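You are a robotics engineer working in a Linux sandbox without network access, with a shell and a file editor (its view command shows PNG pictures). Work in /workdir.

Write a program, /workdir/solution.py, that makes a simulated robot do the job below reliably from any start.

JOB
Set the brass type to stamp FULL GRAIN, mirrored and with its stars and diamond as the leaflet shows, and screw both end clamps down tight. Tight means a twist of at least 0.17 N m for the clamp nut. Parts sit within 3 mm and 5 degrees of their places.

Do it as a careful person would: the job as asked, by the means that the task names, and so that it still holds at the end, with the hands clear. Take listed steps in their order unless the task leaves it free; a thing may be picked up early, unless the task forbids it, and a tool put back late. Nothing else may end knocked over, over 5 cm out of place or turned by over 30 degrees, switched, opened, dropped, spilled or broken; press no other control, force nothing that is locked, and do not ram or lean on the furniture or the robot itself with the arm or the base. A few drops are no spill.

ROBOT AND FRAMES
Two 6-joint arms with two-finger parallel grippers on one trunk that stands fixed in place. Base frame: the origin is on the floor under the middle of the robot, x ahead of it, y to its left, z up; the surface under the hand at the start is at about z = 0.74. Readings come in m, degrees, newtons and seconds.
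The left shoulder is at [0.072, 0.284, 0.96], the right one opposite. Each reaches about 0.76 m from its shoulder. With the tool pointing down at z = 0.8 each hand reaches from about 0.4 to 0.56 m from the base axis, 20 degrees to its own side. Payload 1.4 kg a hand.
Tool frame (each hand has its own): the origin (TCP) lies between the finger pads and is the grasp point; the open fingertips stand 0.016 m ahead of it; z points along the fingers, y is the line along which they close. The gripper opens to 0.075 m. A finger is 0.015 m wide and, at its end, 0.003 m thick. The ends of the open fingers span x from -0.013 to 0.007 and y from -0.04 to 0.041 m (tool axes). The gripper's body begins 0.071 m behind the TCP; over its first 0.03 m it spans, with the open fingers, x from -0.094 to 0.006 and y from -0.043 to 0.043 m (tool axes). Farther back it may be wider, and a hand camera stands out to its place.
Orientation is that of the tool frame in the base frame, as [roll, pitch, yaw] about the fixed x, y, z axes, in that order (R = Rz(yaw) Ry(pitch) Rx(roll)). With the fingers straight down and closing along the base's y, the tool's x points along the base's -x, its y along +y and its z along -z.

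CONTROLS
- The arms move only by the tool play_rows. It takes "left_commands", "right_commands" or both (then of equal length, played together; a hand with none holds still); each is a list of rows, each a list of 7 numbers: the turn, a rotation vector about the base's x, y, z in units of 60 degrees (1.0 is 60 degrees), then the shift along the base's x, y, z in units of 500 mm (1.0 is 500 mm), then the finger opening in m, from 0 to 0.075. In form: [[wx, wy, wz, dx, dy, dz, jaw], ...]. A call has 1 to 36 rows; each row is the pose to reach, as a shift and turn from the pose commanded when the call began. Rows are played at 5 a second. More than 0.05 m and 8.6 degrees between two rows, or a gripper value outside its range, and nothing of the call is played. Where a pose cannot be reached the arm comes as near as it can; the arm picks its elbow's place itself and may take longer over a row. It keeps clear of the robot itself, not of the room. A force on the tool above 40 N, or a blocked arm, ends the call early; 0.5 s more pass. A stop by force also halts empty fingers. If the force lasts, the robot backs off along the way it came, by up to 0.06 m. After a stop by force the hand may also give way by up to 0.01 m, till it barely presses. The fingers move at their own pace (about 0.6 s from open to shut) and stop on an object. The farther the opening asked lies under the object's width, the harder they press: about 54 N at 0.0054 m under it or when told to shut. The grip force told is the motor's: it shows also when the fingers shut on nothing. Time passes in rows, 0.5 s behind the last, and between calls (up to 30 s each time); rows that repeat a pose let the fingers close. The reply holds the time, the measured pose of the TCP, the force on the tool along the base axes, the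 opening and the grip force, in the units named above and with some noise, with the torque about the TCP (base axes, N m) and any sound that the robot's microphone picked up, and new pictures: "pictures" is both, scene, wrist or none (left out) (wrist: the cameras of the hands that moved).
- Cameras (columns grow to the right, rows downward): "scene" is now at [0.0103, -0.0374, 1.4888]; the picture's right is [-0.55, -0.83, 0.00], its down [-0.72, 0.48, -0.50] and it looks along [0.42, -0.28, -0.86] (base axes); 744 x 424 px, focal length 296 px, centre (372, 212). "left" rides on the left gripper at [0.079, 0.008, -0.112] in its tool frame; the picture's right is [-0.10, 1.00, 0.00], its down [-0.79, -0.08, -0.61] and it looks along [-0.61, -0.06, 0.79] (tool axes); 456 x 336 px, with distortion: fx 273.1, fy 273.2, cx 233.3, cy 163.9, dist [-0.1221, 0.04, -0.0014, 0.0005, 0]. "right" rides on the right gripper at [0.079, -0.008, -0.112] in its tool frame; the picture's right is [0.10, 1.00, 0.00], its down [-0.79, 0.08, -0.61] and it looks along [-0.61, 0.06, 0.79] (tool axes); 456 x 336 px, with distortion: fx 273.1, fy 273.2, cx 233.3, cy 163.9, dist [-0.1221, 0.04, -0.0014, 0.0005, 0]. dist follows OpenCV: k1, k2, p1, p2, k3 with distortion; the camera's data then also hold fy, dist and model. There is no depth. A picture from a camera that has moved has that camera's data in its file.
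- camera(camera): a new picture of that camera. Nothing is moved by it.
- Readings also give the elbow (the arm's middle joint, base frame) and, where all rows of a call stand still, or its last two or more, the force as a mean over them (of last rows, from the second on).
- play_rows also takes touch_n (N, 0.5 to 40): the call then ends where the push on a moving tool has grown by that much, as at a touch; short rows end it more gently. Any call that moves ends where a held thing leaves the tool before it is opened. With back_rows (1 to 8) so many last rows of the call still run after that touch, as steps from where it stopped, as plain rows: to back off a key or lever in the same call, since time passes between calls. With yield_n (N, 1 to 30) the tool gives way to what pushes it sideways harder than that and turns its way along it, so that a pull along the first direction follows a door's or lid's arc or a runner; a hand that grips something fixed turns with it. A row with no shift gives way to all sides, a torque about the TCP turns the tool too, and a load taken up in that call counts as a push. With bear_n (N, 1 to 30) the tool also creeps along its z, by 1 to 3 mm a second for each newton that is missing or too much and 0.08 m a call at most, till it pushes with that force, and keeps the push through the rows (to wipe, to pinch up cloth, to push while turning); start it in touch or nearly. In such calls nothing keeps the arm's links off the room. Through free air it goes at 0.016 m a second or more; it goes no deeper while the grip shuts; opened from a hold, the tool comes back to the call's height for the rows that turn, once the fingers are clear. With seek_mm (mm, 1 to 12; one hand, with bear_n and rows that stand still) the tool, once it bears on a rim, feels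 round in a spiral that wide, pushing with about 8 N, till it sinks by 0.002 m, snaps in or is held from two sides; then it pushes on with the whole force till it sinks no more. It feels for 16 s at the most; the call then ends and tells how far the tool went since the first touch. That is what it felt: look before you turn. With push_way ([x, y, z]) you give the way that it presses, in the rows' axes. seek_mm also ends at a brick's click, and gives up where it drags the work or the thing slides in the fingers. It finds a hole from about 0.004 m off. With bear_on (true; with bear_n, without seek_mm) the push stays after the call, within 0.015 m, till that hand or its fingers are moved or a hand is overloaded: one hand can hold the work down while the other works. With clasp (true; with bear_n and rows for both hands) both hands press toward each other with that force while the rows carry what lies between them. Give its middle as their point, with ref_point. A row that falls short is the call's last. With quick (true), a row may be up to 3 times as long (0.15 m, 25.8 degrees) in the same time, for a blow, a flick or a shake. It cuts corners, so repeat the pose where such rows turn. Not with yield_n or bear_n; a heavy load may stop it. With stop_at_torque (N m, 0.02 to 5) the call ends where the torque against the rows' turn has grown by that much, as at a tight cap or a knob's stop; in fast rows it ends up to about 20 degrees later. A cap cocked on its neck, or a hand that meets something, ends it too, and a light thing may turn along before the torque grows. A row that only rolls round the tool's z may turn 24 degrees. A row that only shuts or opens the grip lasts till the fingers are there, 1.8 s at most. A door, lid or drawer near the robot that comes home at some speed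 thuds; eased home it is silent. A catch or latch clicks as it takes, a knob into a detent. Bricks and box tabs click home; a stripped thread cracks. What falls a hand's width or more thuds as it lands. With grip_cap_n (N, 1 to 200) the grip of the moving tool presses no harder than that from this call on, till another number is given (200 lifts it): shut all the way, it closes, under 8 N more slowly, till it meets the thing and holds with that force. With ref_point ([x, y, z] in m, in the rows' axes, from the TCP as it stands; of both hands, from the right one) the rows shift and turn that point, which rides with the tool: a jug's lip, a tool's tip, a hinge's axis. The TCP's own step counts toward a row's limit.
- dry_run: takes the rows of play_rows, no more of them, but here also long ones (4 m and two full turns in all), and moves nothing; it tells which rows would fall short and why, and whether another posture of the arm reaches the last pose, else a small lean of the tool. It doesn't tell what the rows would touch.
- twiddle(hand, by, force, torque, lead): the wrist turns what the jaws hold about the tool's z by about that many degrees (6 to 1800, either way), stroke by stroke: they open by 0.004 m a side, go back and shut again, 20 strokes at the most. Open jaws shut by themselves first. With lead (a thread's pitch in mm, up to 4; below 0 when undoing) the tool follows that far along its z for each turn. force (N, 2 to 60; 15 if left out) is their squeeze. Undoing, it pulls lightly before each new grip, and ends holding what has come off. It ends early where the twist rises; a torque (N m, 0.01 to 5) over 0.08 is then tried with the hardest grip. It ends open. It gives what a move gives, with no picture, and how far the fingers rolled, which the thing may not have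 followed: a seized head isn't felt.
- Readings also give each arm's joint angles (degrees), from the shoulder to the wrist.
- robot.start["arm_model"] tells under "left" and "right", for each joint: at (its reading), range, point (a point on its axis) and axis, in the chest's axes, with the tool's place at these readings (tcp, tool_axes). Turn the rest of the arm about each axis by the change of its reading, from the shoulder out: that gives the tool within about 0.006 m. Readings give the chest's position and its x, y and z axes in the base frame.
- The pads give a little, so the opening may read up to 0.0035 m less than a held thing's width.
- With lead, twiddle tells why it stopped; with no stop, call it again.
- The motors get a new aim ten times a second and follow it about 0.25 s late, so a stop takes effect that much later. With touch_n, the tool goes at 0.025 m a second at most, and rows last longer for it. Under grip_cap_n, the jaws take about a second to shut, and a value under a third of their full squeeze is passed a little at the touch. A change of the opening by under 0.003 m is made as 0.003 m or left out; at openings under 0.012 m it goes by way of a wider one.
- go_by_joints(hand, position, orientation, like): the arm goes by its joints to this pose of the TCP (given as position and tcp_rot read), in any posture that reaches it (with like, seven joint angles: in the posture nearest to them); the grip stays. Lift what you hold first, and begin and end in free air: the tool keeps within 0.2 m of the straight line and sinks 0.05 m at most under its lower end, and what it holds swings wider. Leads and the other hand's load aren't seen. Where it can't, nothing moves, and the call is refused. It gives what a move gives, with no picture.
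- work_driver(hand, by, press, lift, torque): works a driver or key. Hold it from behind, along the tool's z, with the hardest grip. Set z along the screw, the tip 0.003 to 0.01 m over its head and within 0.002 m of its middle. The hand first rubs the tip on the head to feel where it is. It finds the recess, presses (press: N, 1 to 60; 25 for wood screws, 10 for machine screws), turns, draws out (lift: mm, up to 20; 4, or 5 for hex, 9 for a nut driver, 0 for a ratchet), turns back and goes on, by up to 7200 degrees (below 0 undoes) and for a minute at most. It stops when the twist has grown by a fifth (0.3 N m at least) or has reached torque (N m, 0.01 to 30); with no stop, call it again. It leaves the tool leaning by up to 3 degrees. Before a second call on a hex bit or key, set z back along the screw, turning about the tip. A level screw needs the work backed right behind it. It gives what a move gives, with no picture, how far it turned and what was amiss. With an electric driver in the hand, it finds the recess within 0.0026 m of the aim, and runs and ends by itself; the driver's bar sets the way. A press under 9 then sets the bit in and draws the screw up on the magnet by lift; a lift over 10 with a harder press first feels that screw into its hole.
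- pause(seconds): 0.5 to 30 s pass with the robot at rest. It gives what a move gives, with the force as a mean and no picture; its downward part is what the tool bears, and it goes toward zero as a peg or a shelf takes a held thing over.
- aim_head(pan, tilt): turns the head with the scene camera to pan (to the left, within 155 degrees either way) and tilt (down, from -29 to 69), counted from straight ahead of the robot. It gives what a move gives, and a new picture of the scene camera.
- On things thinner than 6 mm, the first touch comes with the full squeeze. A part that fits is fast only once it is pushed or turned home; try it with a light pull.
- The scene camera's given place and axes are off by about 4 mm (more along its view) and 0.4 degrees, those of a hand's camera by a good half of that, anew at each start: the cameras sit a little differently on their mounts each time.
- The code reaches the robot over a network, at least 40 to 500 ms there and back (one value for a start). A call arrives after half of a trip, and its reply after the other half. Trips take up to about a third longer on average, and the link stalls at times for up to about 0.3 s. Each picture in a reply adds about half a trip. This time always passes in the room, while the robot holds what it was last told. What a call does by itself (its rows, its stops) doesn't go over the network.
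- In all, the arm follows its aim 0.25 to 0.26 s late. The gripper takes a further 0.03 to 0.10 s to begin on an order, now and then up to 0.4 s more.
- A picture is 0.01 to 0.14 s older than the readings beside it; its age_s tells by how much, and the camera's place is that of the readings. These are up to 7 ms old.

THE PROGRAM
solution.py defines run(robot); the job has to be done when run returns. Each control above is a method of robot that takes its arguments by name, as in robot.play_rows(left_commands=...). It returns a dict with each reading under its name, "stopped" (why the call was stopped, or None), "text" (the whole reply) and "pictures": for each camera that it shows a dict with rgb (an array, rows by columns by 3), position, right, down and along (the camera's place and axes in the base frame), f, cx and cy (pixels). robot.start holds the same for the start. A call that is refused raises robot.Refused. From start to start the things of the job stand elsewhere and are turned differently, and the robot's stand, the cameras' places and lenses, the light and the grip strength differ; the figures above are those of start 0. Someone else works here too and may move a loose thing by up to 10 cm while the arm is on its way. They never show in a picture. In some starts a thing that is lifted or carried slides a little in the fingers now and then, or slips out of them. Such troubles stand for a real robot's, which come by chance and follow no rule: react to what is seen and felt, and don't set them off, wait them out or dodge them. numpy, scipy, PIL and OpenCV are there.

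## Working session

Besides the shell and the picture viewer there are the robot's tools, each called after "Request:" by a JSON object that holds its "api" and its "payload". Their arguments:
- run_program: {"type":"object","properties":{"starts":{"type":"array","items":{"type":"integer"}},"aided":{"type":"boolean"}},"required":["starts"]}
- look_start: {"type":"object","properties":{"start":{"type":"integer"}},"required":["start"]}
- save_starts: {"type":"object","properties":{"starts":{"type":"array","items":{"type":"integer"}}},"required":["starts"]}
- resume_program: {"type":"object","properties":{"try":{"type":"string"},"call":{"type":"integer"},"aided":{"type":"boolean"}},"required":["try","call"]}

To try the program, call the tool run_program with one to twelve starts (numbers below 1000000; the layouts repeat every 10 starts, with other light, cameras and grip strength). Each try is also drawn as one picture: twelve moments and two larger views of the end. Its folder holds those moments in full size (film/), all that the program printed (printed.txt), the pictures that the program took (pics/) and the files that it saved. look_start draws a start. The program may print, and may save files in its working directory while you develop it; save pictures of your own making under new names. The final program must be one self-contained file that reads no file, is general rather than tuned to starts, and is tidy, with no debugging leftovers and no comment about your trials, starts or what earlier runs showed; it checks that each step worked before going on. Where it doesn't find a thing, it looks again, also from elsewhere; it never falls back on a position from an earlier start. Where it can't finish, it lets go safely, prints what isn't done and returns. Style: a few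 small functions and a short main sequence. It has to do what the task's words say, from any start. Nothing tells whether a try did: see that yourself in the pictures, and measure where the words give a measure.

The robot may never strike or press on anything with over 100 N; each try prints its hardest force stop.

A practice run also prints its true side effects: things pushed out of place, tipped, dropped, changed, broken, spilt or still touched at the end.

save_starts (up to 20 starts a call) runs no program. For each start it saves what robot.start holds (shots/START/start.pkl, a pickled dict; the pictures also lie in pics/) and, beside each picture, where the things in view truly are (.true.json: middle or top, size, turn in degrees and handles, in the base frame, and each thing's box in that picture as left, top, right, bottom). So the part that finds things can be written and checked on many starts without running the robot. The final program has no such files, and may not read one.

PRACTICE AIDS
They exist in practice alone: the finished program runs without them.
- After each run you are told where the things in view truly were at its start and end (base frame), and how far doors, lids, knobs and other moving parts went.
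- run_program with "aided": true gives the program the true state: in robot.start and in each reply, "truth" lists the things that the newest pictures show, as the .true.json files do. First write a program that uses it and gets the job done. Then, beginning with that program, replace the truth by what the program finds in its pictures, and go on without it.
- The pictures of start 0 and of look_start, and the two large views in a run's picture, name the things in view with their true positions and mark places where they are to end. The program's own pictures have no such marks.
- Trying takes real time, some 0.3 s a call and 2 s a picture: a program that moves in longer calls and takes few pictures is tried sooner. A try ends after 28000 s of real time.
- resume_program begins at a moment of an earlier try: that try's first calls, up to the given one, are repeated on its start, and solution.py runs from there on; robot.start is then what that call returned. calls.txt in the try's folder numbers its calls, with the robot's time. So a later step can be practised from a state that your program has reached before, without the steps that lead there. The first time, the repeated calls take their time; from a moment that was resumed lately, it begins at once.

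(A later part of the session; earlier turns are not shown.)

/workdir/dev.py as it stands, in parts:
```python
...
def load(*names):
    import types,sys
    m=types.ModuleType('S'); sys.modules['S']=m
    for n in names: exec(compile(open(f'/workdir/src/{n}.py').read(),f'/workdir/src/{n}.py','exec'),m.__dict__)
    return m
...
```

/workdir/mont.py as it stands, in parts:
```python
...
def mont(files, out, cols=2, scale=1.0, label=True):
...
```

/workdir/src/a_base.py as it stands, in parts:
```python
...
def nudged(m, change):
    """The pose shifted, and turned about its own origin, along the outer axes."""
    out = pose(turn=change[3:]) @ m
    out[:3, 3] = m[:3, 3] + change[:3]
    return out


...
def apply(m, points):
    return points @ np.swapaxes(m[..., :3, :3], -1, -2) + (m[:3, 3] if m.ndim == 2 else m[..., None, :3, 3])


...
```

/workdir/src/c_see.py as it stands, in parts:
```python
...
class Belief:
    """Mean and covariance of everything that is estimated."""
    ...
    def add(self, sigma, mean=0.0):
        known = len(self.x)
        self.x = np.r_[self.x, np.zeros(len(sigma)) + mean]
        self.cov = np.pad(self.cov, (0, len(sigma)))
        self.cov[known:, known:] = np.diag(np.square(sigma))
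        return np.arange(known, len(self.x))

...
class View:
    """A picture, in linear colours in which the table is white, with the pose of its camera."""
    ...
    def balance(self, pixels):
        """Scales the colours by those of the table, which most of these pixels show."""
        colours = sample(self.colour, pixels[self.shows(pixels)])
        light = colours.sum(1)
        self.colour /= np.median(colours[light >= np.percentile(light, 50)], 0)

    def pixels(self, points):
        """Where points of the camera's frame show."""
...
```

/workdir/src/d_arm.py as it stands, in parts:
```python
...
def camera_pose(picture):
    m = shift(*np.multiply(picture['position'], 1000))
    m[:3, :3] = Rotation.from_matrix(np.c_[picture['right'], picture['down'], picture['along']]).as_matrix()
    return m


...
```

```bash
cd /workdir; cat src/c_see.py src/d_arm.py src/e_find.py; cat dev.py
```

```text
# ---------------------------------------------------------------- estimation

class Belief:
    """Mean and covariance of everything that is estimated."""

    def __init__(self):
        self.x, self.cov = np.zeros(0), np.zeros((0, 0))

    def add(self, sigma, mean=0.0):
        known = len(self.x)
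        self.x = np.r_[self.x, np.zeros(len(sigma)) + mean]
        self.cov = np.pad(self.cov, (0, len(sigma)))
        self.cov[known:, known:] = np.diag(np.square(sigma))
        return np.arange(known, len(self.x))

    def forget(self, slots, keep, sigma):
        self.x[slots] *= keep
        self.cov[slots] *= keep
        self.cov[:, slots] *= keep
        self.cov[slots, slots] += (1 - keep ** 2) * np.square(sigma)

    def spread(self, function, slots):
        """For a pose that depends on these slots: its covariance, and the filter's gain for it."""
        centre = function(self.x)
        steps = np.eye(len(self.x))[slots] * 0.01
        slope = np.array([between(centre, function(self.x + step)) for step in steps]).T * 100
        cross = self.cov[:, slots] @ slope.T
        own = slope @ cross[slots] + np.diag(np.square([.08, .08, .2, .1, .1, .1]))
        return own, cross @ inv(own)


class Thing:
    """A thing that lies in the base frame, or rides in the tool frame of the arm that holds it."""

    def __init__(self, belief, name, place, sigma, shape=None):
        self.belief, self.name, self.shape = belief, name, shape or SHAPES[name]
        self.put(place, sigma)

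    def put(self, place, sigma, arm=None):
        self.guess, self.slots, self.arm = place, self.belief.add(sigma), arm

    def at(self, x=None):
        return nudged(self.guess, (self.belief.x if x is None else x)[self.slots])


# ---------------------------------------------------------------- pictures

def sample(image, pixels):
    flat = np.float32(pixels).reshape(len(pixels), -1, 2)
    found = cv2.remap(image, flat, None, cv2.INTER_CUBIC, borderMode=cv2.BORDER_REPLICATE)
    return found.reshape(pixels.shape[:-1] + image.shape[2:])


class View:
    """A picture, in linear colours in which the table is white, with the pose of its camera."""

    def __init__(self, picture, eye, slots, arm=None):
        self.eye, self.slots, self.arm = eye, slots, arm
        self.focal = np.array([picture['f'], picture.get('fy', picture['f'])])
        self.centre, self.lens = np.array([picture['cx'], picture['cy']]), np.array(picture.get('dist', [0.0] * 5))
        self.colour = (np.float32(picture['rgb']) / 255) ** 2.2
        self.free = np.zeros(self.colour.shape[:2], np.uint8)
        self.free[4:-4, 4:-4] = 1

    def balance(self, pixels):
        """Scales the colours by those of the table, which most of these pixels show."""
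        colours = sample(self.colour, pixels[self.shows(pixels)])
        light = colours.sum(1)
        self.colour /= np.median(colours[light >= np.percentile(light, 50)], 0)

    def pixels(self, points):
        """Where points of the camera's frame show."""
        x, y = np.moveaxis(points[..., :2] / np.maximum(points[..., 2:], 1), -1, 0)
        k1, k2, p1, p2, _ = self.lens
        r2 = np.minimum(x * x + y * y, 2)
        gain = 1 + k1 * r2 + k2 * r2 * r2
        bent = x * gain + 2 * p1 * x * y + p2 * (r2 + 2 * x * x), y * gain + p1 * (r2 + 2 * y * y) + 2 * p2 * x * y
        return np.stack(bent, -1) * self.focal + self.centre

    def rays(self, pixels):
        flat = cv2.undistortPoints(((pixels - self.centre) / self.focal).reshape(-1, 1, 2), np.eye(3), self.lens)
        return np.c_[flat[:, 0], np.ones(len(flat))]

    def shows(self, pixels):
        u, v = np.moveaxis(np.clip(pixels, 0, np.array(self.free.shape[::-1]) - 1).round().astype(int), -1, 0)
        return self.free[v, u] > 0

    def relative(self, thing, x):
        """The pose of a thing in the camera's frame."""
        return inv(self.arm.mount(x) if thing.arm else self.eye(x)) @ thing.at(x)


def cast(bodies, rays):
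    """Depth and stuff of the first of the bodies (shape, pose) that each ray of the camera meets."""
    depth, stuff = np.full(len(rays), np.inf), np.full(len(rays), TABLE)
    for shape, place in bodies:
        near = np.flatnonzero(norm(np.cross(unit(rays), apply(place, shape.middle)), axis=1) < shape.radius)
        hits = shape.hits(inv(place)[:3, 3], rays[near] @ place[:3, :3])
        first = hits.min(1) < depth[near]
        depth[near[first]], stuff[near[first]] = hits.min(1)[first], shape.stuff[hits.argmin(1)[first]]
    return depth, stuff


def edges(view, shape, place, others):
    """The edges of a shape that show well: pixels, normals, colour weights and how they move with the pose."""
    turn, points = place[:3, :3].T, apply(place, shape.at)
    rim = ((shape.face1 @ turn) * points).sum(1) * ((shape.face2 @ turn) * points).sum(1) < 0
    k = np.flatnonzero(rim & view.shows(view.pixels(points)) & (points[:, 2] > 30))
    points, out = points[k], unit(np.cross(shape.along[k] @ turn, points[k]))
    out *= np.sign((out * ((shape.face1[k] + shape.face2[k]) @ turn)).sum(1, keepdims=True))
    own = shape.hits(inv(place)[:3, 3], points @ turn.T)
    own[shape.owner[k, None] == np.arange(own.shape[1])] = np.inf
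    clear = np.minimum(own.min(1), cast(others, points)[0]) > 1 - 0.7 / points[:, 2]
    depth, beyond = cast([(shape, place)] + others, points + out * points[:, 2:] * 2 / view.focal[0])
    weights = CONTRAST[shape.inner[k], np.where(shape.outer[k] < 0, beyond, shape.outer[k])]
    good = clear & (depth > 1 - 4 / points[:, 2]) & weights.any(1)
    points, out, k = points[good], out[good], k[good]
    pixels = view.pixels(points)
    normals = unit(view.pixels(points + shape.along[k] @ turn * .01) - pixels)[:, ::-1] * (1, -1)
    normals *= np.sign(((view.pixels(points + out * .01) - pixels) * normals).sum(1, keepdims=True))
    moves = [np.eye(3)[i] if i < 3 else np.cross(np.radians(np.eye(3)[i - 3]), points - place[:3, 3]) for i in range(6)]
    return pixels, normals, weights[good], np.stack([view.pixels(points + m * .01) - pixels for m in moves], -1) * 100


def snap(view, pixels, normals, weights, reach):
    """How far along each normal the edge lies, and how strong it is."""
    steps = np.arange(-reach - 1, reach + 1.01, .5)
    line = pixels[:, None] + steps[:, None] * normals[:, None]
    aside = normals[:, None, ::-1] * (.6, -.6)
    profile = np.einsum('nsc,nc->ns', sample(view.colour, line + aside) + sample(view.colour, line - aside), weights)
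    rise, steps = (profile[:, 4:] + profile[:, 3:-1] - profile[:, 1:-3] - profile[:, :-4]) / 6, steps[2:-2]
    peaks = np.where((rise[:, 1:-1] >= rise[:, :-2]) & (rise[:, 1:-1] >= rise[:, 2:]), rise[:, 1:-1], 0)
    rows, k = np.arange(len(rise)), (peaks * np.exp(-.5 * (steps[1:-1] / reach) ** 2)).argmax(1)
    before, peak, after = (rise[rows, k + i] for i in range(3))
    return steps[k + 1] + np.clip((before - after) / np.minimum(before - 2 * peak + after, -1e-9), -1, 1) / 4, peaks[rows, k]


def rough_fit(view, found, prior):
    """The change of pose that puts the edges on contrast, by sampling ever more closely."""
    pixels, normals, weights, moves = (a[::max(1, len(a) // 120)] for a in found)
    mean, cov, chance = np.zeros(6), prior * 2, np.random.default_rng(0)
    for _ in range(9):
        width = np.sqrt(np.einsum('nik,kl,nil->n', moves, cov, moves).mean())
        if width < 1.5:
            break
        gap = np.clip(width / 3, 1.5, 6)
        soft = cv2.GaussianBlur(np.minimum(view.colour, 1.3), (0, 0), gap / 2)
        tries = chance.multivariate_normal(mean, cov, 500)
        spots = pixels + np.einsum('nik,mk->mni', moves, tries)
        rise = ((sample(soft, spots + gap * normals) - sample(soft, spots - gap * normals)) * weights).sum(2)
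        score = np.where(view.shows(spots), np.tanh(rise * 3), .2).mean(1)
        best = tries[np.argsort(-score + .004 * ((tries @ inv(prior)) * tries).sum(1))[:25]]
        mean, cov = best.mean(0), np.cov(best.T) + cov * .1
    return mean


def fit(view, shape, place, prior, others):
    """The change that fits a shape to the picture, its covariance and the share of edges that agree; None if hidden."""
    found = edges(view, shape, place, others)
    if len(found[0]) < 10:
        return None
    change, stiff = rough_fit(view, found, prior), np.pad(inv(prior), (0, 1))
    stiff[6, 6] = 0.3 ** -2  # The last unknown is how far light spills over dark edges.
    for reach in (4, 2.5, 2):
        pixels, normals, weights, moves = edges(view, shape, nudged(place, change), others)
        if len(pixels) < 10:
            return None
        offset, strength = snap(view, pixels, normals, weights, reach)
        slope = np.c_[np.einsum('nik,ni->nk', moves, normals), np.sign(weights.sum(1))]
        wanted, miss = offset + slope[:, :6] @ change, offset
        for scale in (reach / 2, reach / 3, reach / 4, reach / 4):
            trust = np.clip(strength / .05 - .5, 0, 1) / (1 + (miss / scale) ** 2) / (.12 * max(1, len(miss) / 30))
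            cov = inv(stiff + (slope.T * trust) @ slope)
            solved = cov @ (slope.T * trust) @ wanted
            miss = wanted - slope @ solved
        change = solved[:6]
    return change, cov[:6, :6], np.mean((strength > .04) & (abs(miss) < 1))

# ---------------------------------------------------------------- arms

SLACK = [.5, .5, .4, .12, .12, .12]  # What the error model leaves over at one pose.


def read_pose(reply, side):
    m = shift(*np.multiply(reply[side + '_position'], 1000))
    m[:3, :3] = Rotation.from_euler('xyz', reply[side + '_tcp_rot'], degrees=True).as_matrix()
    return m


def camera_pose(picture):
    m = shift(*np.multiply(picture['position'], 1000))
    m[:3, :3] = Rotation.from_matrix(np.c_[picture['right'], picture['down'], picture['along']]).as_matrix()
    return m


class ArmModel:
    """Tells where an arm's tool and camera truly are, given what its motors read."""

    def __init__(self, belief, side):
        self.belief, self.side, sign = belief, side, 1 if side == 'left' else -1
        self.root = shift(60, 300 * sign, 960)
        self.nominal_mount = shift(79.5, 7.8 * sign, -111.7) @ spin(2, 90 + 5.6 * sign) @ spin(0, -37.7)
        self.root_slots = belief.add([6, 6, 6, .6, .6, .6], [0, 0, 0, 0, -.75, 0])
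        self.joint_slots = belief.add([2, 2, 2, 2.5, 3, 4])
        self.sag_slots = belief.add([.15, .2, .3, .5], [0, 0, .5, .8])
        self.tool_slots = belief.add([.7, .7, .7, .3, .3, .3])
        self.mount_slots = belief.add([2.2, 1.8, 2.5, .25, .25, .25])
        self.slack_slots = belief.add(SLACK)
        self.slots = np.arange(self.root_slots[0], self.slack_slots[-1] + 1)

    def loads(self, q):
        """The torques of the arm's own weight on its four middle joints."""
        frames = chain(self.root, q)
        spots = [frame[:3, 3] for frame in frames]
        masses = [(1.3, (spots[1] + spots[2]) / 2), (1.0, (spots[2] + spots[3]) / 2), (.7, spots[4]),
                  (.8, apply(frames[6], np.array([-40, 0, -80.0])))]
        return np.array([sum(np.cross(at - spots[k], (0, 0, -.0098 * mass)) @ frames[k][:3, AXES[k]]
                             for mass, at in masses[k - 1:]) for k in range(1, 5)])

    def truth(self, reading):
        """The true pose of the tool at this reading, as a function of the estimates."""
        q = joints(self.root, reading)
        loads = self.loads(q)

        def tool(x):
            bent = q + x[self.joint_slots] + np.r_[0, x[self.sag_slots] * loads, 0]
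            end = chain(nudged(self.root, x[self.root_slots]), bent)[-1] @ nudged(np.eye(4), x[self.tool_slots])
            return nudged(end, x[self.slack_slots])
        return tool

    def reading_for(self, tool):
        """What the motors read when the tool truly is at this pose."""
        reading = tool
        for _ in range(4):
            reading = reading @ inv(self.truth(reading)(self.belief.x)) @ tool
        return reading

    def mount(self, x):
        return nudged(self.nominal_mount, x[self.mount_slots])

    def view(self, picture, opening):
        """The picture of the hand's camera, with the gripper masked out."""
        tool = self.truth(camera_pose(picture) @ inv(self.nominal_mount))
        view = View(picture, lambda x: tool(x) @ self.mount(x), self.slots, self)
        hidden = np.zeros_like(view.free)
        for solid in finger_solids(1, opening) + finger_solids(-1, opening):
            outline = cv2.convexHull(np.float32(view.pixels(apply(inv(self.mount(self.belief.x)), solid))))
            cv2.fillConvexPoly(hidden, outline.round().astype(np.int32), 1)
        hidden[240:] = 1
        view.free[cv2.dilate(hidden, np.ones((7, 7))) > 0] = 0
        return view

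# ---------------------------------------------------------------- finding things

RESTING = [8, 8, .1, .05, .05, 8]  # How well a thing on the table is known when it is first noticed.


def locate(view, thing, others, needed=.55):
    """Fits a thing to the picture and updates the belief. Tells whether it is there, or None if it is hidden."""
    belief, slots = thing.belief, np.r_[view.slots, thing.slots]
    before = belief.x.copy()
    for _ in range(3):
        prior, gain = belief.spread(lambda x: view.relative(thing, x), slots)
        bodies = [(other.shape, view.relative(other, belief.x)) for other in others if other is not thing]
        found = fit(view, thing.shape, view.relative(thing, belief.x), prior, bodies)
        if found is None or found[2] < needed or found[0] @ inv(prior) @ found[0] > 40:
            belief.x = before
            return found and False
        change, cov, _ = found
        belief.x = belief.x + gain @ change
        if norm(change) < 6:
            break
    belief.cov = belief.cov - gain @ (prior - cov) @ gain.T
    return True


def from_above(view, eye, frame, half, step):
    """The picture as it would look from straight above the x-y plane of a frame."""
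    xs, ys = (np.arange(-h, h + step / 2, step) for h in half)
    grid = np.stack([*np.meshgrid(xs, ys), np.zeros((len(ys), len(xs)))], -1)
    pixels = view.pixels(apply(inv(eye) @ frame, grid))
    return sample(view.colour, pixels), view.shows(pixels)


def holder_guess(view, eye):
    """Where the picture looks most like a dark bar with a light middle on the bare table."""
    pattern = np.ones((29, 101), np.float32)
    pattern[4:-4, 4:-4], pattern[11:18, 25:-25] = 0, .7
    best = -1, None
    for yaw in range(-165, -14, 5):
        frame = shift(430, -50, TABLE_Z + 14) @ spin(2, yaw)
        top, shown = from_above(view, eye, frame, (600, 600), 3)
        light = np.where(shown, np.clip(top.min(2), 0, .8), 0).astype(np.float32)
        _, score, _, (u, v) = cv2.minMaxLoc(cv2.matchTemplate(light, pattern, cv2.TM_CCOEFF))
        if score > best[0]:
            best = score, frame @ shift((u + 50) * 3 - 600, (v + 14) * 3 - 600, -14)
    return best[1]

import pickle, cv2, numpy as np
np.set_printoptions(precision=2,suppress=True,linewidth=200)
def load(*names):
    import types,sys
    m=types.ModuleType('S'); sys.modules['S']=m
    for n in names: exec(compile(open(f'/workdir/src/{n}.py').read(),f'/workdir/src/{n}.py','exec'),m.__dict__)
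    return m
def show(S,view,bodies,s=2,gain=.6,mask=True):
    im=np.clip(view.colour*gain,0,1)[...,::-1]**(1/2.2)
    im=cv2.resize((im*255).astype(np.uint8),None,fx=s,fy=s,interpolation=cv2.INTER_CUBIC)
    if mask:
        c,_=cv2.findContours(cv2.resize(view.free,None,fx=s,fy=s,interpolation=0),cv2.RETR_LIST,1); cv2.drawContours(im,c,-1,(0,200,0),1)
    for i,(sh,P) in enumerate(bodies):
        e=S.edges(view,sh,P,bodies[:i]+bodies[i+1:])
        for u in e[0]: cv2.circle(im,tuple(((u+.5)*s-.5).round().astype(int)),1 if s>2 else 0,(0,0,255),-1)
    return im
```

View /workdir/start0/pics/000_scene.png

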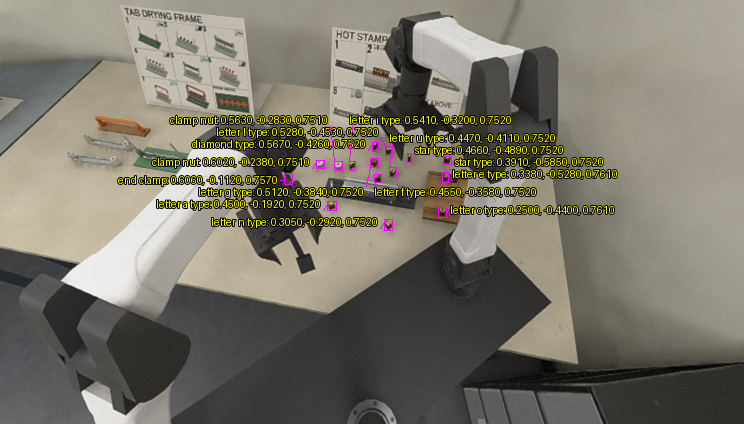

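```bash
cd /workdir; cat solution.py | head -80; ls runs; ls shots; cat t5.py; cat t8.py; cat mont.py zoom.py
```

```text
"""Sets FULL GRAIN in the type holder and screws both end clamps down.

Lengths are in mm and angles in degrees; poses are 4 x 4 matrices. The arms' readings are some
degrees off, so a Kalman filter learns their errors, together with the places of the things, from
the edges that the hand cameras see. Every grasp is planned against a model of the table.
"""
import itertools

import cv2
import numpy as np
from numpy.linalg import inv, norm
from scipy.spatial import ConvexHull
from scipy.spatial.transform import Rotation

TABLE_Z = 740.0


class Trouble(Exception):
    """A step did not work out."""


# ---------------------------------------------------------------- poses

def pose(xyz=(0, 0, 0), turn=(0, 0, 0)):
    """The pose with this position and this rotation vector."""
    m = np.eye(4)
    m[:3, :3] = cv2.Rodrigues(np.radians(np.array(turn, float)))[0]
    m[:3, 3] = xyz
    return m


def six(m):
    """Position and rotation vector of a pose."""
    return np.r_[m[:3, 3], Rotation.from_matrix(m[:3, :3]).as_rotvec(degrees=True)]


def spin(axis, angle):
    """The turn about the x, y or z axis (0, 1, 2), for one angle or for many."""
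    a = np.radians(angle)
    m = np.tile(np.eye(4), np.shape(a) + (1, 1))
    i, j = (axis + 1) % 3, (axis + 2) % 3
    m[..., i, i] = m[..., j, j] = np.cos(a)
    m[..., j, i], m[..., i, j] = np.sin(a), -np.sin(a)
    return m


def shift(x=0.0, y=0.0, z=0.0):
    m = np.eye(4)
    m[:3, 3] = x, y, z
    return m


def nudged(m, change):
    """The pose shifted, and turned about its own origin, along the outer axes."""
    out = pose(turn=change[3:]) @ m
    out[:3, 3] = m[:3, 3] + change[:3]
    return out


def between(a, b):
    """The change that nudges pose a to pose b."""
    return np.r_[b[:3, 3] - a[:3, 3], six(b @ inv(a))[3:]]


def apply(m, points):
    return points @ np.swapaxes(m[..., :3, :3], -1, -2) + (m[:3, 3] if m.ndim == 2 else m[..., None, :3, 3])


def unit(v):
    return v / (norm(v, axis=-1, keepdims=True) + 1e-12)


# ---------------------------------------------------------------- kinematics

DOWN = spin(1, 180)
AXES = 2, 1, 1, 1, 2, 0
LINKS = [shift(20), shift(z=264) @ spin(1, -90), shift(245, 0, 60), shift(74.1), shift(),
         spin(1, 90) @ shift(44, 0, 166.2)]
LOWEST, HIGHEST = np.array([[-120, -60, 32, -86, -80, -115], [120, 115, 165, 86, 80, 115.0]])

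002_start1
003_start5
004_start5
005_start12
005_start27
005_start5
007_start5
008_start0
008_start1
008_start2
008_start3
008_start4
008_start5
008_start6
008_start7
008_start8
008_start9
009_start5
010_start5
011_start0
011_start1
011_start3
011_start4
011_start7
011_start8
0
1
1009
110
2
221
3
332
4
443
5
554
6
665
7
776
8
887
9
998
from dev import *
from mont import mont
S=load('a_base','b_shapes','c_see','d_arm'); globals().update({k:v for k,v in vars(S).items() if k[0]!='_'})
out=[]; M=[]
for s in range(10):
    L=pickle.load(open(f'runs/008_start{s}/log.pkl','rb'))
    for h,k0 in(('right',2),('left',6)):
        b=Belief(); arm=ArmModel(b,h); qs=[]
        for k in (0,0,1,2):
            r=L[k0+k]; op=r['state'][h+'_opening']*1000
            v=arm.view(r['pictures'][h],op); free=v.free.copy(); v.balance(np.mgrid[10:440:10,10:230:10].T.reshape(-1,2)*1.)
            v.free[:]=0; v.free[60:200,4:-4]=1
            sh=Shape([(finger_solids(sd,op)[0],DARK) for sd in(1,-1)]+[(finger_solids(sd,op)[1],UNKNOWN) for sd in(1,-1)],step=1)
            t=Thing(b,'f',np.eye(4),[0]*6,sh); t.arm=arm
            f=lambda x:v.relative(t,x); own,gain=b.spread(f,arm.mount_slots)
            ch,cov,q=fit(v,sh,f(b.x),own,[]); b.x+=gain@ch
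            if len(qs): b.cov-=gain@(own-cov)@gain.T
            qs.append(q)
            if s in(3,5) and k!=1 and len(qs)>1: v.free=free|(v.free); im=show(S,v,[(sh,f(b.x))],3,1.5,0); v.free=free; im2=show(S,v,[],3,1.5); out.append(np.where((im2==(0,200,0)).all(2)[...,None],im2,im)[280:800,150:1250])
        print(s,h,np.round(qs,2),b.x[arm.mount_slots]); M.append(b.x[arm.mount_slots])
print(np.mean(M,0),np.std(M,0))
mont(out[:6],'v/a.png',2,.85)
from dev import *
from mont import mont
S=load('a_base','b_shapes','c_see','d_arm','e_find'); globals().update({k:v for k,v in vars(S).items() if k[0]!='_'})
def feats(v):
    t=cv2.GaussianBlur(v.colour,(0,0),.7)**(1/2.2); r,g,b=np.moveaxis(t,-1,0)
    gold=(2.2*g-1.2*r-b)/(t.mean(2)+.1); blue=b-r
    im=(np.clip(t*.75,0,1)[...,::-1]*255).astype(np.uint8)
    f=np.dstack([np.clip(blue*8,0,1),np.clip(gold*4,0,1),np.clip((.7-t.max(2))*4,0,1)*(blue>-.02)])
    return np.vstack([im,(f*255).astype(np.uint8)])
out=[]
for s in (0,1,3,8):
    p=pickle.load(open(f'runs/011_start{s}/log.pkl','rb'))[0]['pictures']['scene']; b=Belief(); sl=b.add([4,4,6,.4,.4,.4]); C=camera_pose(p)
    v=View(p,lambda x:nudged(C,x[sl]),sl); v.balance(v.pixels(apply(inv(C),np.array([(x,y,740.) for x in range(250,650,20) for y in range(-400,300,20)]))))
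    v.colour=cv2.resize(v.colour[100:280,225:530],(456,269)); out.append(feats(v))
for s,k in ((0,2),(1,6),(3,6),(7,6)):
    r=pickle.load(open(f'runs/008_start{s}/log.pkl','rb'))[k]; h=list(r['pictures'])[0]; v=ArmModel(Belief(),h).view(r['pictures'][h],75); v.balance(np.mgrid[10:440:10,10:230:10].T.reshape(-1,2)*1.); v.colour=v.colour[:269]; out.append(feats(v))
mont(out,'v/a.png',4,1)
import sys, cv2, numpy as np
def mont(files, out, cols=2, scale=1.0, label=True):
    ims=[cv2.imread(f) if isinstance(f,str) else f for f in files]
    ims=[cv2.resize(i,None,fx=scale,fy=scale,interpolation=cv2.INTER_CUBIC if scale>1 else cv2.INTER_AREA) for i in ims]
    h=max(i.shape[0] for i in ims); w=max(i.shape[1] for i in ims)
    rows=(len(ims)+cols-1)//cols
    M=np.zeros((rows*h,cols*w,3),np.uint8)
    for k,i in enumerate(ims):
        r,c=divmod(k,cols)
        M[r*h:r*h+i.shape[0],c*w:c*w+i.shape[1]]=i
        if label and isinstance(files[k],str):
            cv2.putText(M,files[k][-28:],(c*w+3,r*h+12),0,0.4,(0,0,255),1)
    cv2.imwrite(out,M)
if __name__=='__main__':
    mont(sys.argv[4:],sys.argv[1],int(sys.argv[2]),float(sys.argv[3]))
import cv2,numpy as np,pickle
def img(r): return list(r['pictures'].values())[0]['rgb'][:,:,::-1].copy()
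def zoom(im,x0,y0,x1,y1,s=5,gamma=1.0,grid=True):
    a=cv2.resize(im[y0:y1,x0:x1],None,fx=s,fy=s,interpolation=cv2.INTER_CUBIC)
    a=(255*(a/255.)**gamma).astype(np.uint8)
    if grid:
        for x in range((x0+19)//20*20,x1,20): cv2.putText(a,str(x),(int((x-x0+.5)*s)-8,10),0,.35,(0,0,255),1); cv2.line(a,(int((x-x0+.5)*s),12),(int((x-x0+.5)*s),18),(0,0,255))
        for y in range((y0+19)//20*20,y1,20): cv2.putText(a,str(y),(8,int((y-y0+.5)*s)+3),0,.35,(0,0,255),1); cv2.line(a,(0,int((y-y0+.5)*s)),(6,int((y-y0+.5)*s)),(0,0,255))
    return a
```

```bash
cd /workdir; ls runs/009_start5 runs/009_start5/pics | head -60; ls runs/011_start3 runs/011_start3/pics; ls old; tail -60 solution.py; cat shots/3/pics/*scene.true.json | head -c 2500
```

```text
runs/009_start5:
calls.txt
film
film.png
log.pkl
out.txt
pics
printed.txt
solution.py

runs/009_start5/pics:
000_left.json
000_left.png
000_right.json
000_right.png
000_scene.json
000_scene.png
003_scene.json
003_scene.png
007_right.json
007_right.png
012_right.json
012_right.png
018_right.json
018_right.png
023_right.json
023_right.png
028_right.json
028_right.png
032_right.json
032_right.png
037_right.json
037_right.png
046_right.json
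046_right.png
050_right.json
050_right.png
051_right.json
051_right.png
052_left.json
052_left.png
runs/011_start3:
calls.txt
film
film.png
log.pkl
pics
printed.txt
solution.py

runs/011_start3/pics:
000_left.json
000_left.png
000_right.json
000_right.png
000_scene.json
000_scene.png
004_scene.json
004_scene.png
006_scene.json
006_scene.png
        self.slots = np.arange(self.root_slots[0], self.slack_slots[-1] + 1)

    def loads(self, q):
        """The torques of the arm's own weight on its four middle joints."""
        frames = chain(self.root, q)
        spots = [frame[:3, 3] for frame in frames]
        masses = [(1.3, (spots[1] + spots[2]) / 2), (1.0, (spots[2] + spots[3]) / 2), (.7, spots[4]),
                  (.8, apply(frames[6], np.array([-40, 0, -80.0])))]
        return np.array([sum(np.cross(at - spots[k], (0, 0, -.0098 * mass)) @ frames[k][:3, AXES[k]]
                             for mass, at in masses[k - 1:]) for k in range(1, 5)])

    def truth(self, reading):
        """The true pose of the tool at this reading, as a function of the estimates."""
        q = joints(self.root, reading)
        loads = self.loads(q)

        def tool(x):
            bent = q + x[self.joint_slots] + np.r_[0, x[self.sag_slots] * loads, 0]
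            end = chain(nudged(self.root, x[self.root_slots]), bent)[-1] @ nudged(np.eye(4), x[self.tool_slots])
            return nudged(end, x[self.slack_slots])
        return tool

    def reading_for(self, tool):
        """What the motors read when the tool truly is at this pose."""
        reading = tool
        for _ in range(4):
            reading = reading @ inv(self.truth(reading)(self.belief.x)) @ tool
        return reading

    def mount(self, x):
        return nudged(self.nominal_mount, x[self.mount_slots])

    def view(self, picture, opening):
        """The picture of the hand's camera, with the gripper masked out."""
        tool = self.truth(camera_pose(picture) @ inv(self.nominal_mount))
        view = View(picture, lambda x: tool(x) @ self.mount(x), self.slots, self)
        hidden = np.zeros_like(view.free)
        for solid in finger_solids(1, opening) + finger_solids(-1, opening):
            outline = cv2.convexHull(np.float32(view.pixels(apply(inv(self.mount(self.belief.x)), solid))))
            cv2.fillConvexPoly(hidden, outline.round().astype(np.int32), 1)
        hidden[240:] = 1
        view.free[cv2.dilate(hidden, np.ones((7, 7))) > 0] = 0
        return view

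import pickle
class A:
    def __init__(s,robot,h):
        s.r=robot; s.h=h; s.root=shift(60,300 if h=='left' else -300,960); s.cmd=read_pose(robot.start,h)
    def go(s,p):
        q0,q1=joints(s.root,s.cmd),joints(s.root,p); assert leeway(q1)>0,q1
        n=int(np.ceil(max(abs(q1-q0).max()/3.5,1)))
        rows=[[*map(float,d[3:]/60),*map(float,d[:3]/500),.075] for d in [between(s.cmd,p) for p in chain(s.root,q0+np.outer(np.arange(1,n+1)/n,q1-q0))[-1]]]
        s.cmd=p; return s.r.play_rows(**{s.h+'_commands':rows})
def run(robot):
    L,R=A(robot,'left'),A(robot,'right'); log=[]
    L.go(shift(230,400,990)@spin(2,30)@DOWN); R.go(shift(230,-400,990)@spin(2,-30)@DOWN)
    log.append(robot.camera(camera='scene'))
    R.go(shift(210,-170,990)@spin(2,40)@DOWN)
    log.append(robot.camera(camera='scene'))
    pickle.dump(log,open('log.pkl','wb'))
{"time_s": 0.0, "things": [{"name": "star type", "centre": [0.611, 0.107, 0.752], "size": [0.012, 0.02, 0.023], "yaw": -45.0, "tilt": 0, "foot_top_z": [0.74, 0.763]}, {"name": "letter f type", "centre": [0.353, -0.252, 0.752], "size": [0.013, 0.02, 0.023], "yaw": 140.0, "tilt": 0, "foot_top_z": [0.74, 0.763], "box": [493, 235, 505, 246]}, {"name": "letter u type", "centre": [0.353, -0.18, 0.752], "size": [0.014, 0.02, 0.023], "yaw": 128.0, "tilt": 0, "foot_top_z": [0.74, 0.763], "box": [463, 230, 475, 242]}, {"name": "letter l type", "centre": [0.416, 0.015, 0.752], "size": [0.013, 0.02, 0.023], "yaw": 135.0, "tilt": 0, "foot_top_z": [0.74, 0.763], "box": [388, 197, 397, 209]}, {"name": "letter l type", "centre": [0.597, 0.032, 0.752], "size": [0.013, 0.02, 0.023], "yaw": -156.0, "tilt": 0, "foot_top_z": [0.74, 0.763], "box": [390, 141, 398, 151]}, {"name": "diamond type", "centre": [0.493, -0.338, 0.752], "size": [0.009, 0.02, 0.023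], "yaw": -80.0, "tilt": 0, "foot_top_z": [0.74, 0.763], "box": [527, 190, 535, 200]}, {"name": "letter g type", "centre": [0.336, -0.067, 0.752], "size": [0.015, 0.02, 0.023], "yaw": 25.0, "tilt": 0, "foot_top_z": [0.74, 0.763], "box": [417, 231, 428, 242]}, {"name": "letter r type", "centre": [0.567, -0.033, 0.752], "size": [0.016, 0.02, 0.023], "yaw": 8.0, "tilt": 0, "foot_top_z": [0.74, 0.763], "box": [412, 153, 421, 160]}, {"name": "letter a type", "centre": [0.694, -0.236, 0.752], "size": [0.016, 0.02, 0.023], "yaw": -83.0, "tilt": 0, "foot_top_z": [0.74, 0.763], "box": [486, 126, 495, 136]}, {"name": "letter i type", "centre": [0.672, -0.297, 0.752], "size": [0.008, 0.02, 0.023], "yaw": 120.0, "tilt": 0, "foot_top_z": [0.74, 0.763], "box": [508, 134, 517, 144]}, {"name": "letter n type", "centre": [0.695, -0.074, 0.752], "size": [0.014, 0.02, 0.023], "yaw": 55.0, "tilt": 0, "foot_top_z": [0.74, 0.763], "box": [430, 118, 439, 129]}, {"name": "star type", "centre": [0.646, -0.003, 0.752], "size": [0.012, 0.02, 0.023], "yaw": 96.0, "tilt": 0, "foot_top_z": [0.74, 0.763], "box": [406, 129, 411, 139]}, {"name": "end clamp", "centre": [0.466, 0.336, 0.757], "size": [0.05, 0.022, 0.034], "yaw": -126.0, "tilt": 0, "foot_top_z": [0.74, 0.774], "box": [265, 159, 286, 181]}, {"name": "end clamp", "centre": [0.429, 0.173, 0.757], "size": [0.05, 0.022, 0.034], "yaw": -151.0, "tilt": 0, "foot_top_z": [0.74, 0.774], "box": [325, 177, 340, 202]}, {"name": "clamp nut", "centre": [0.449, 0.067, 0.751], "size": [0.025, 0.025, 0.022], "yaw"
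```

```bash
cd /workdir; python3 mont.py v/a.png 3 1 runs/009_start5/pics/0{07,12,18,23,28,32,37,46,50}_right.png; python3 mont.py v/b.png 2 1 runs/011_start3/pics/004_scene.png runs/011_start0/pics/004_scene.png runs/011_start4/pics/006_scene.png runs/011_start8/pics/004_scene.png
```

```text
[ WARN:0@0.029] global loadsave.cpp:275 findDecoder imread_('runs/011_start4/pics/006_scene.png'): can't open/read file: check file path/integrity
Traceback (most recent call last):
  File "/workdir/mont.py", line 15, in <module>
    mont(sys.argv[4:],sys.argv[1],int(sys.argv[2]),float(sys.argv[3]))
    ~~~~^^^^^^^^^^^^^^^^^^^^^^^^^^^^^^^^^^^^^^^^^^^^^^^^^^^^^^^^^^^^^^
  File "/workdir/mont.py", line 4, in mont
    ims=[cv2.resize(i,None,fx=scale,fy=scale,interpolation=cv2.INTER_CUBIC if scale>1 else cv2.INTER_AREA) for i in ims]
         ~~~~~~~~~~^^^^^^^^^^^^^^^^^^^^^^^^^^^^^^^^^^^^^^^^^^^^^^^^^^^^^^^^^^^^^^^^^^^^^^^^^^^^^^^^^^^^^^^
cv2.error: OpenCV(4.12.0) /io/opencv/modules/imgproc/src/resize.cpp:4208: error: (-215:Assertion failed) !ssize.empty() in function 'resize'
```

View /workdir/v/a.png

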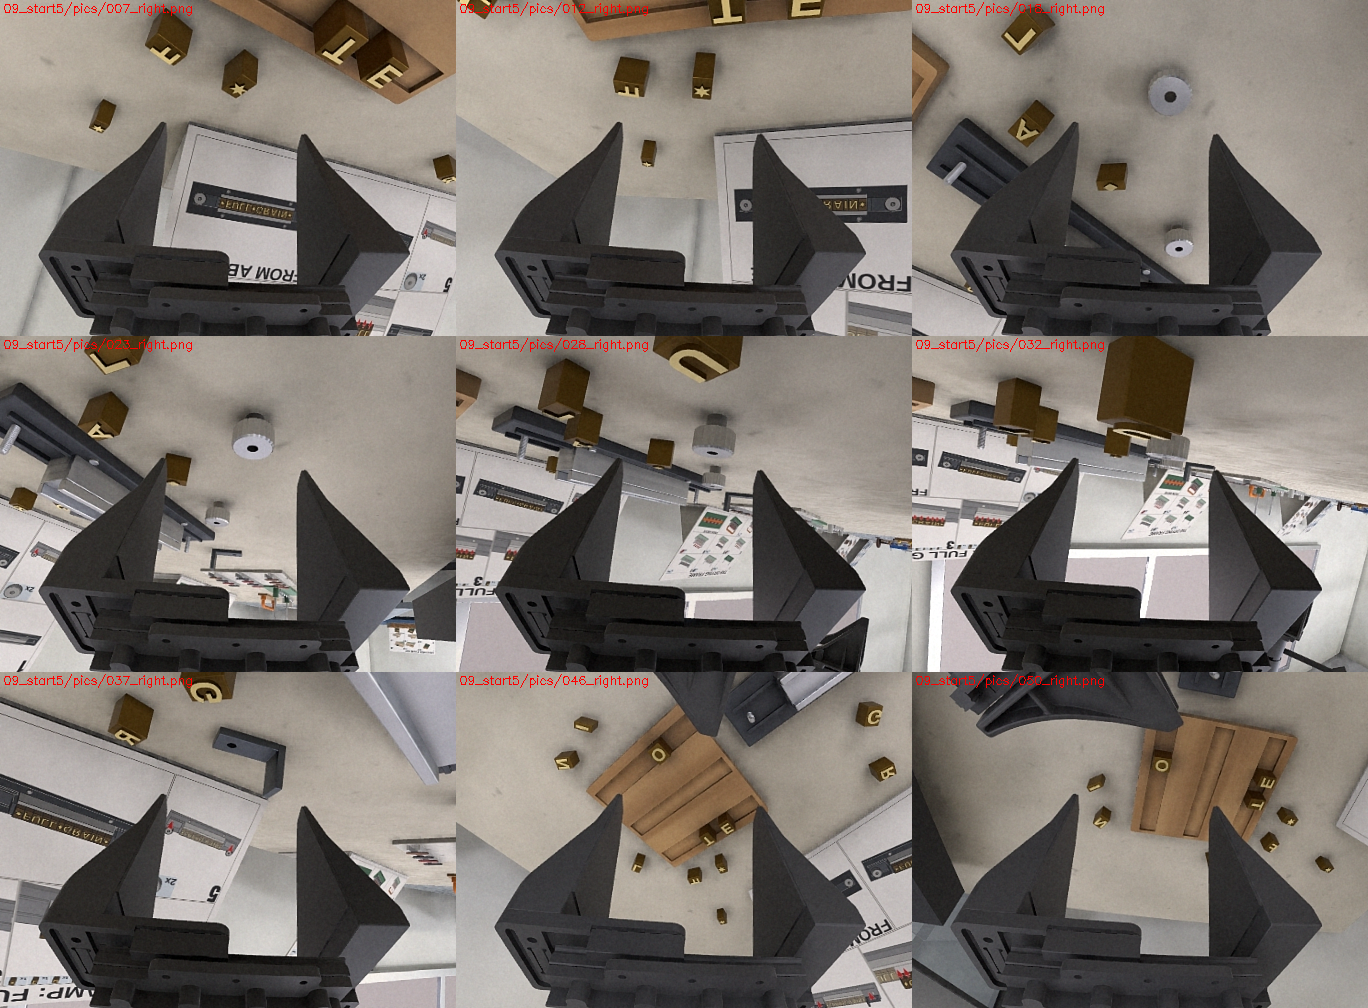

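View /workdir/v/b.png

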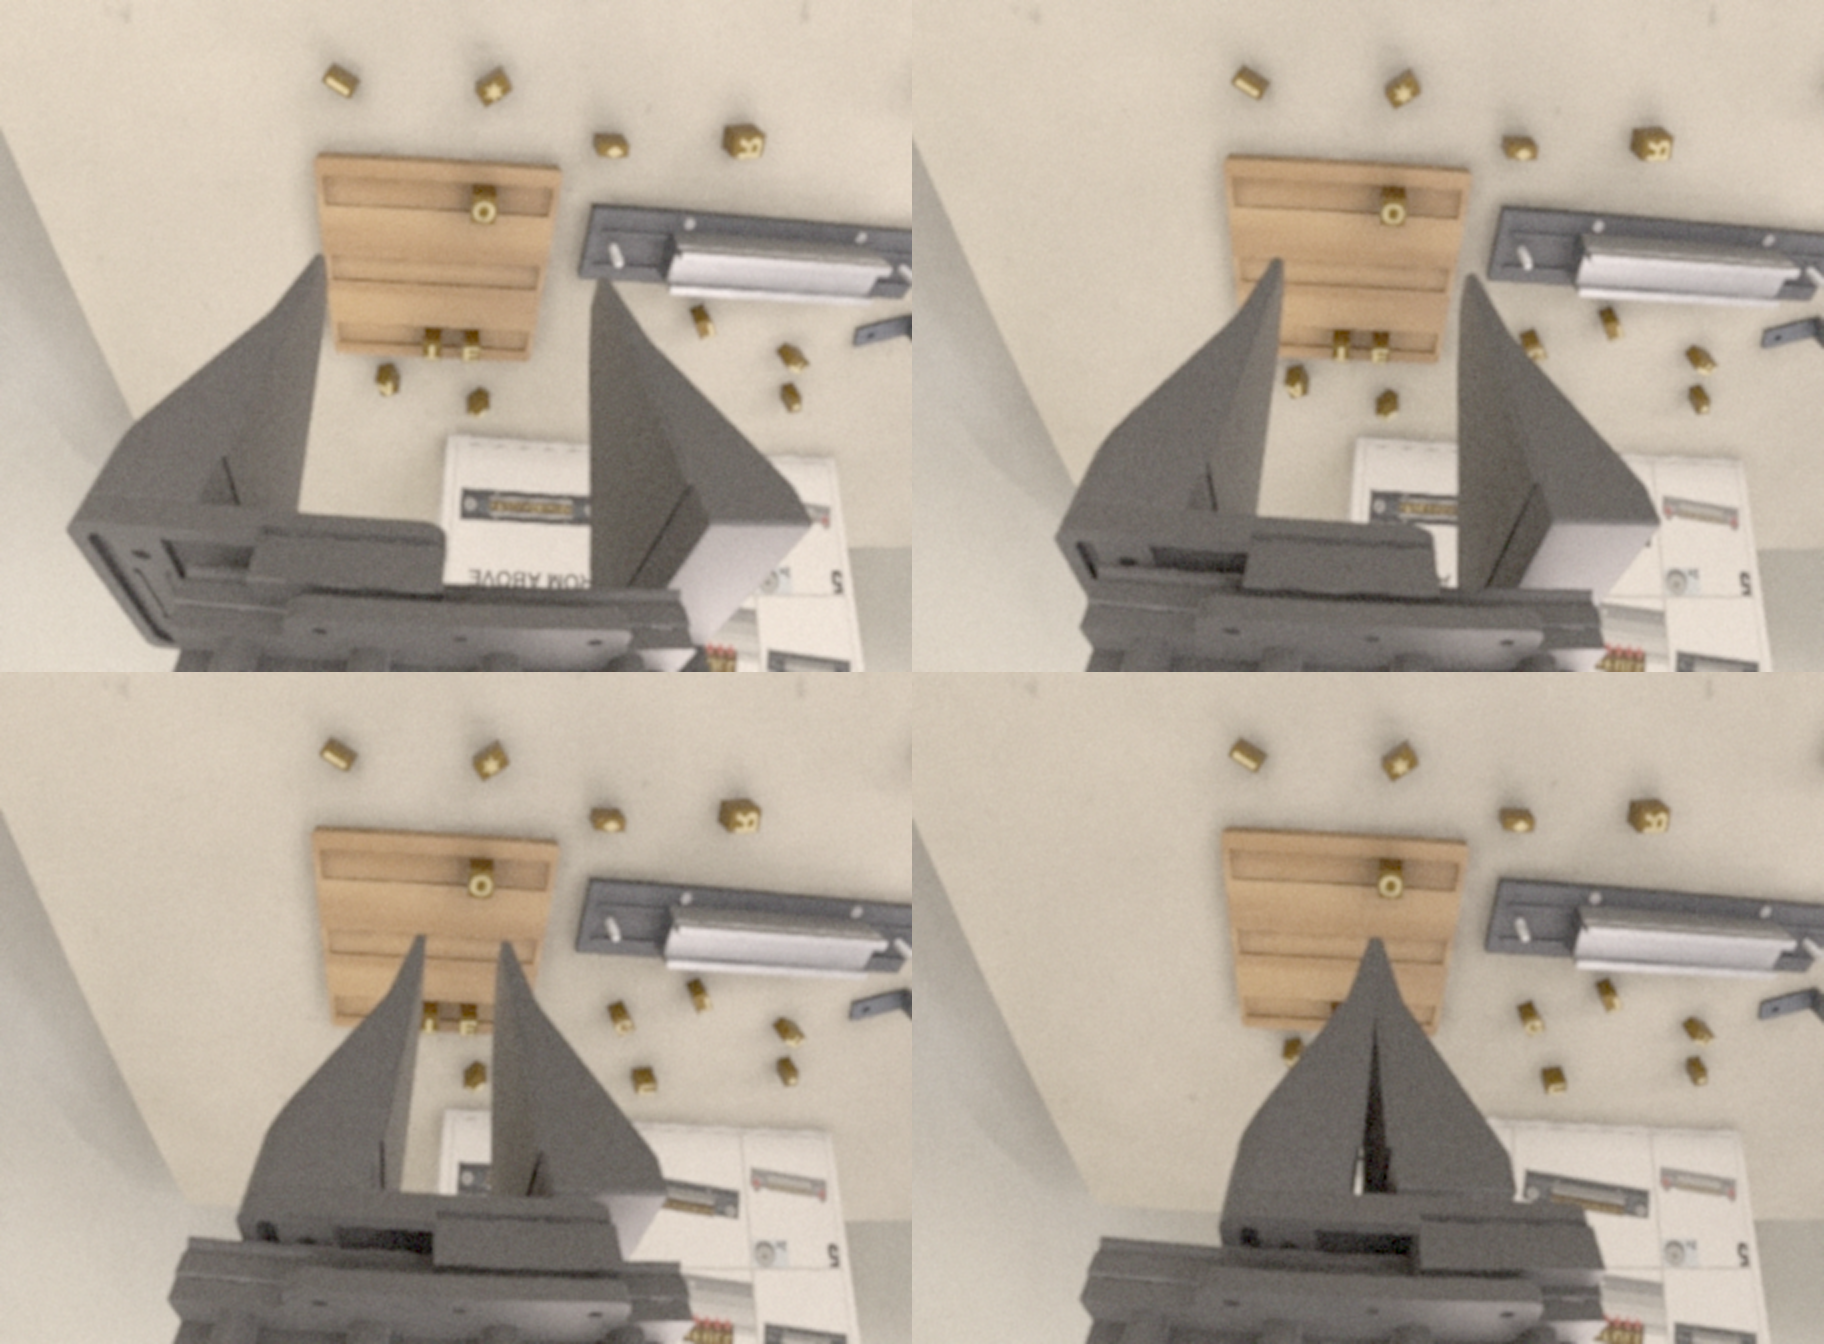

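```bash
cd /workdir; cat > t9.py <<'E'
from dev import *
from mont import mont
S=load('a_base','b_shapes','c_see','d_arm','e_find'); globals().update({k:v for k,v in vars(S).items() if k[0]!='_'})
out=[]
for s in (0,3,7,8):
    p=pickle.load(open(f'runs/011_start{s}/log.pkl','rb'))[0]['pictures']['scene']; b=Belief(); sl=b.add([4,4,6,.4,.4,.4]); C=camera_pose(p)
    v=View(p,lambda x:nudged(C,x[sl]),sl); v.balance(v.pixels(apply(inv(C),np.array([(x,y,740.) for x in range(250,650,20) for y in range(-400,300,20)]))))
    t=cv2.GaussianBlur(v.colour,(0,0),.7)**(1/2.2); r,g,b_=np.moveaxis(t,-1,0)
    im=(np.clip(t*.75,0,1)[...,::-1]*255).astype(np.uint8)
    f=np.clip((b_-r)/(t.mean(2)+.1)*4+.5,0,1)
    out+= [im[:330,100:620],cv2.cvtColor((f*255).astype(np.uint8),8)[:330,100:620]]
mont(out,'v/a.png',4,.95)
E
python3 t9.py
```

```text
(no output)
```

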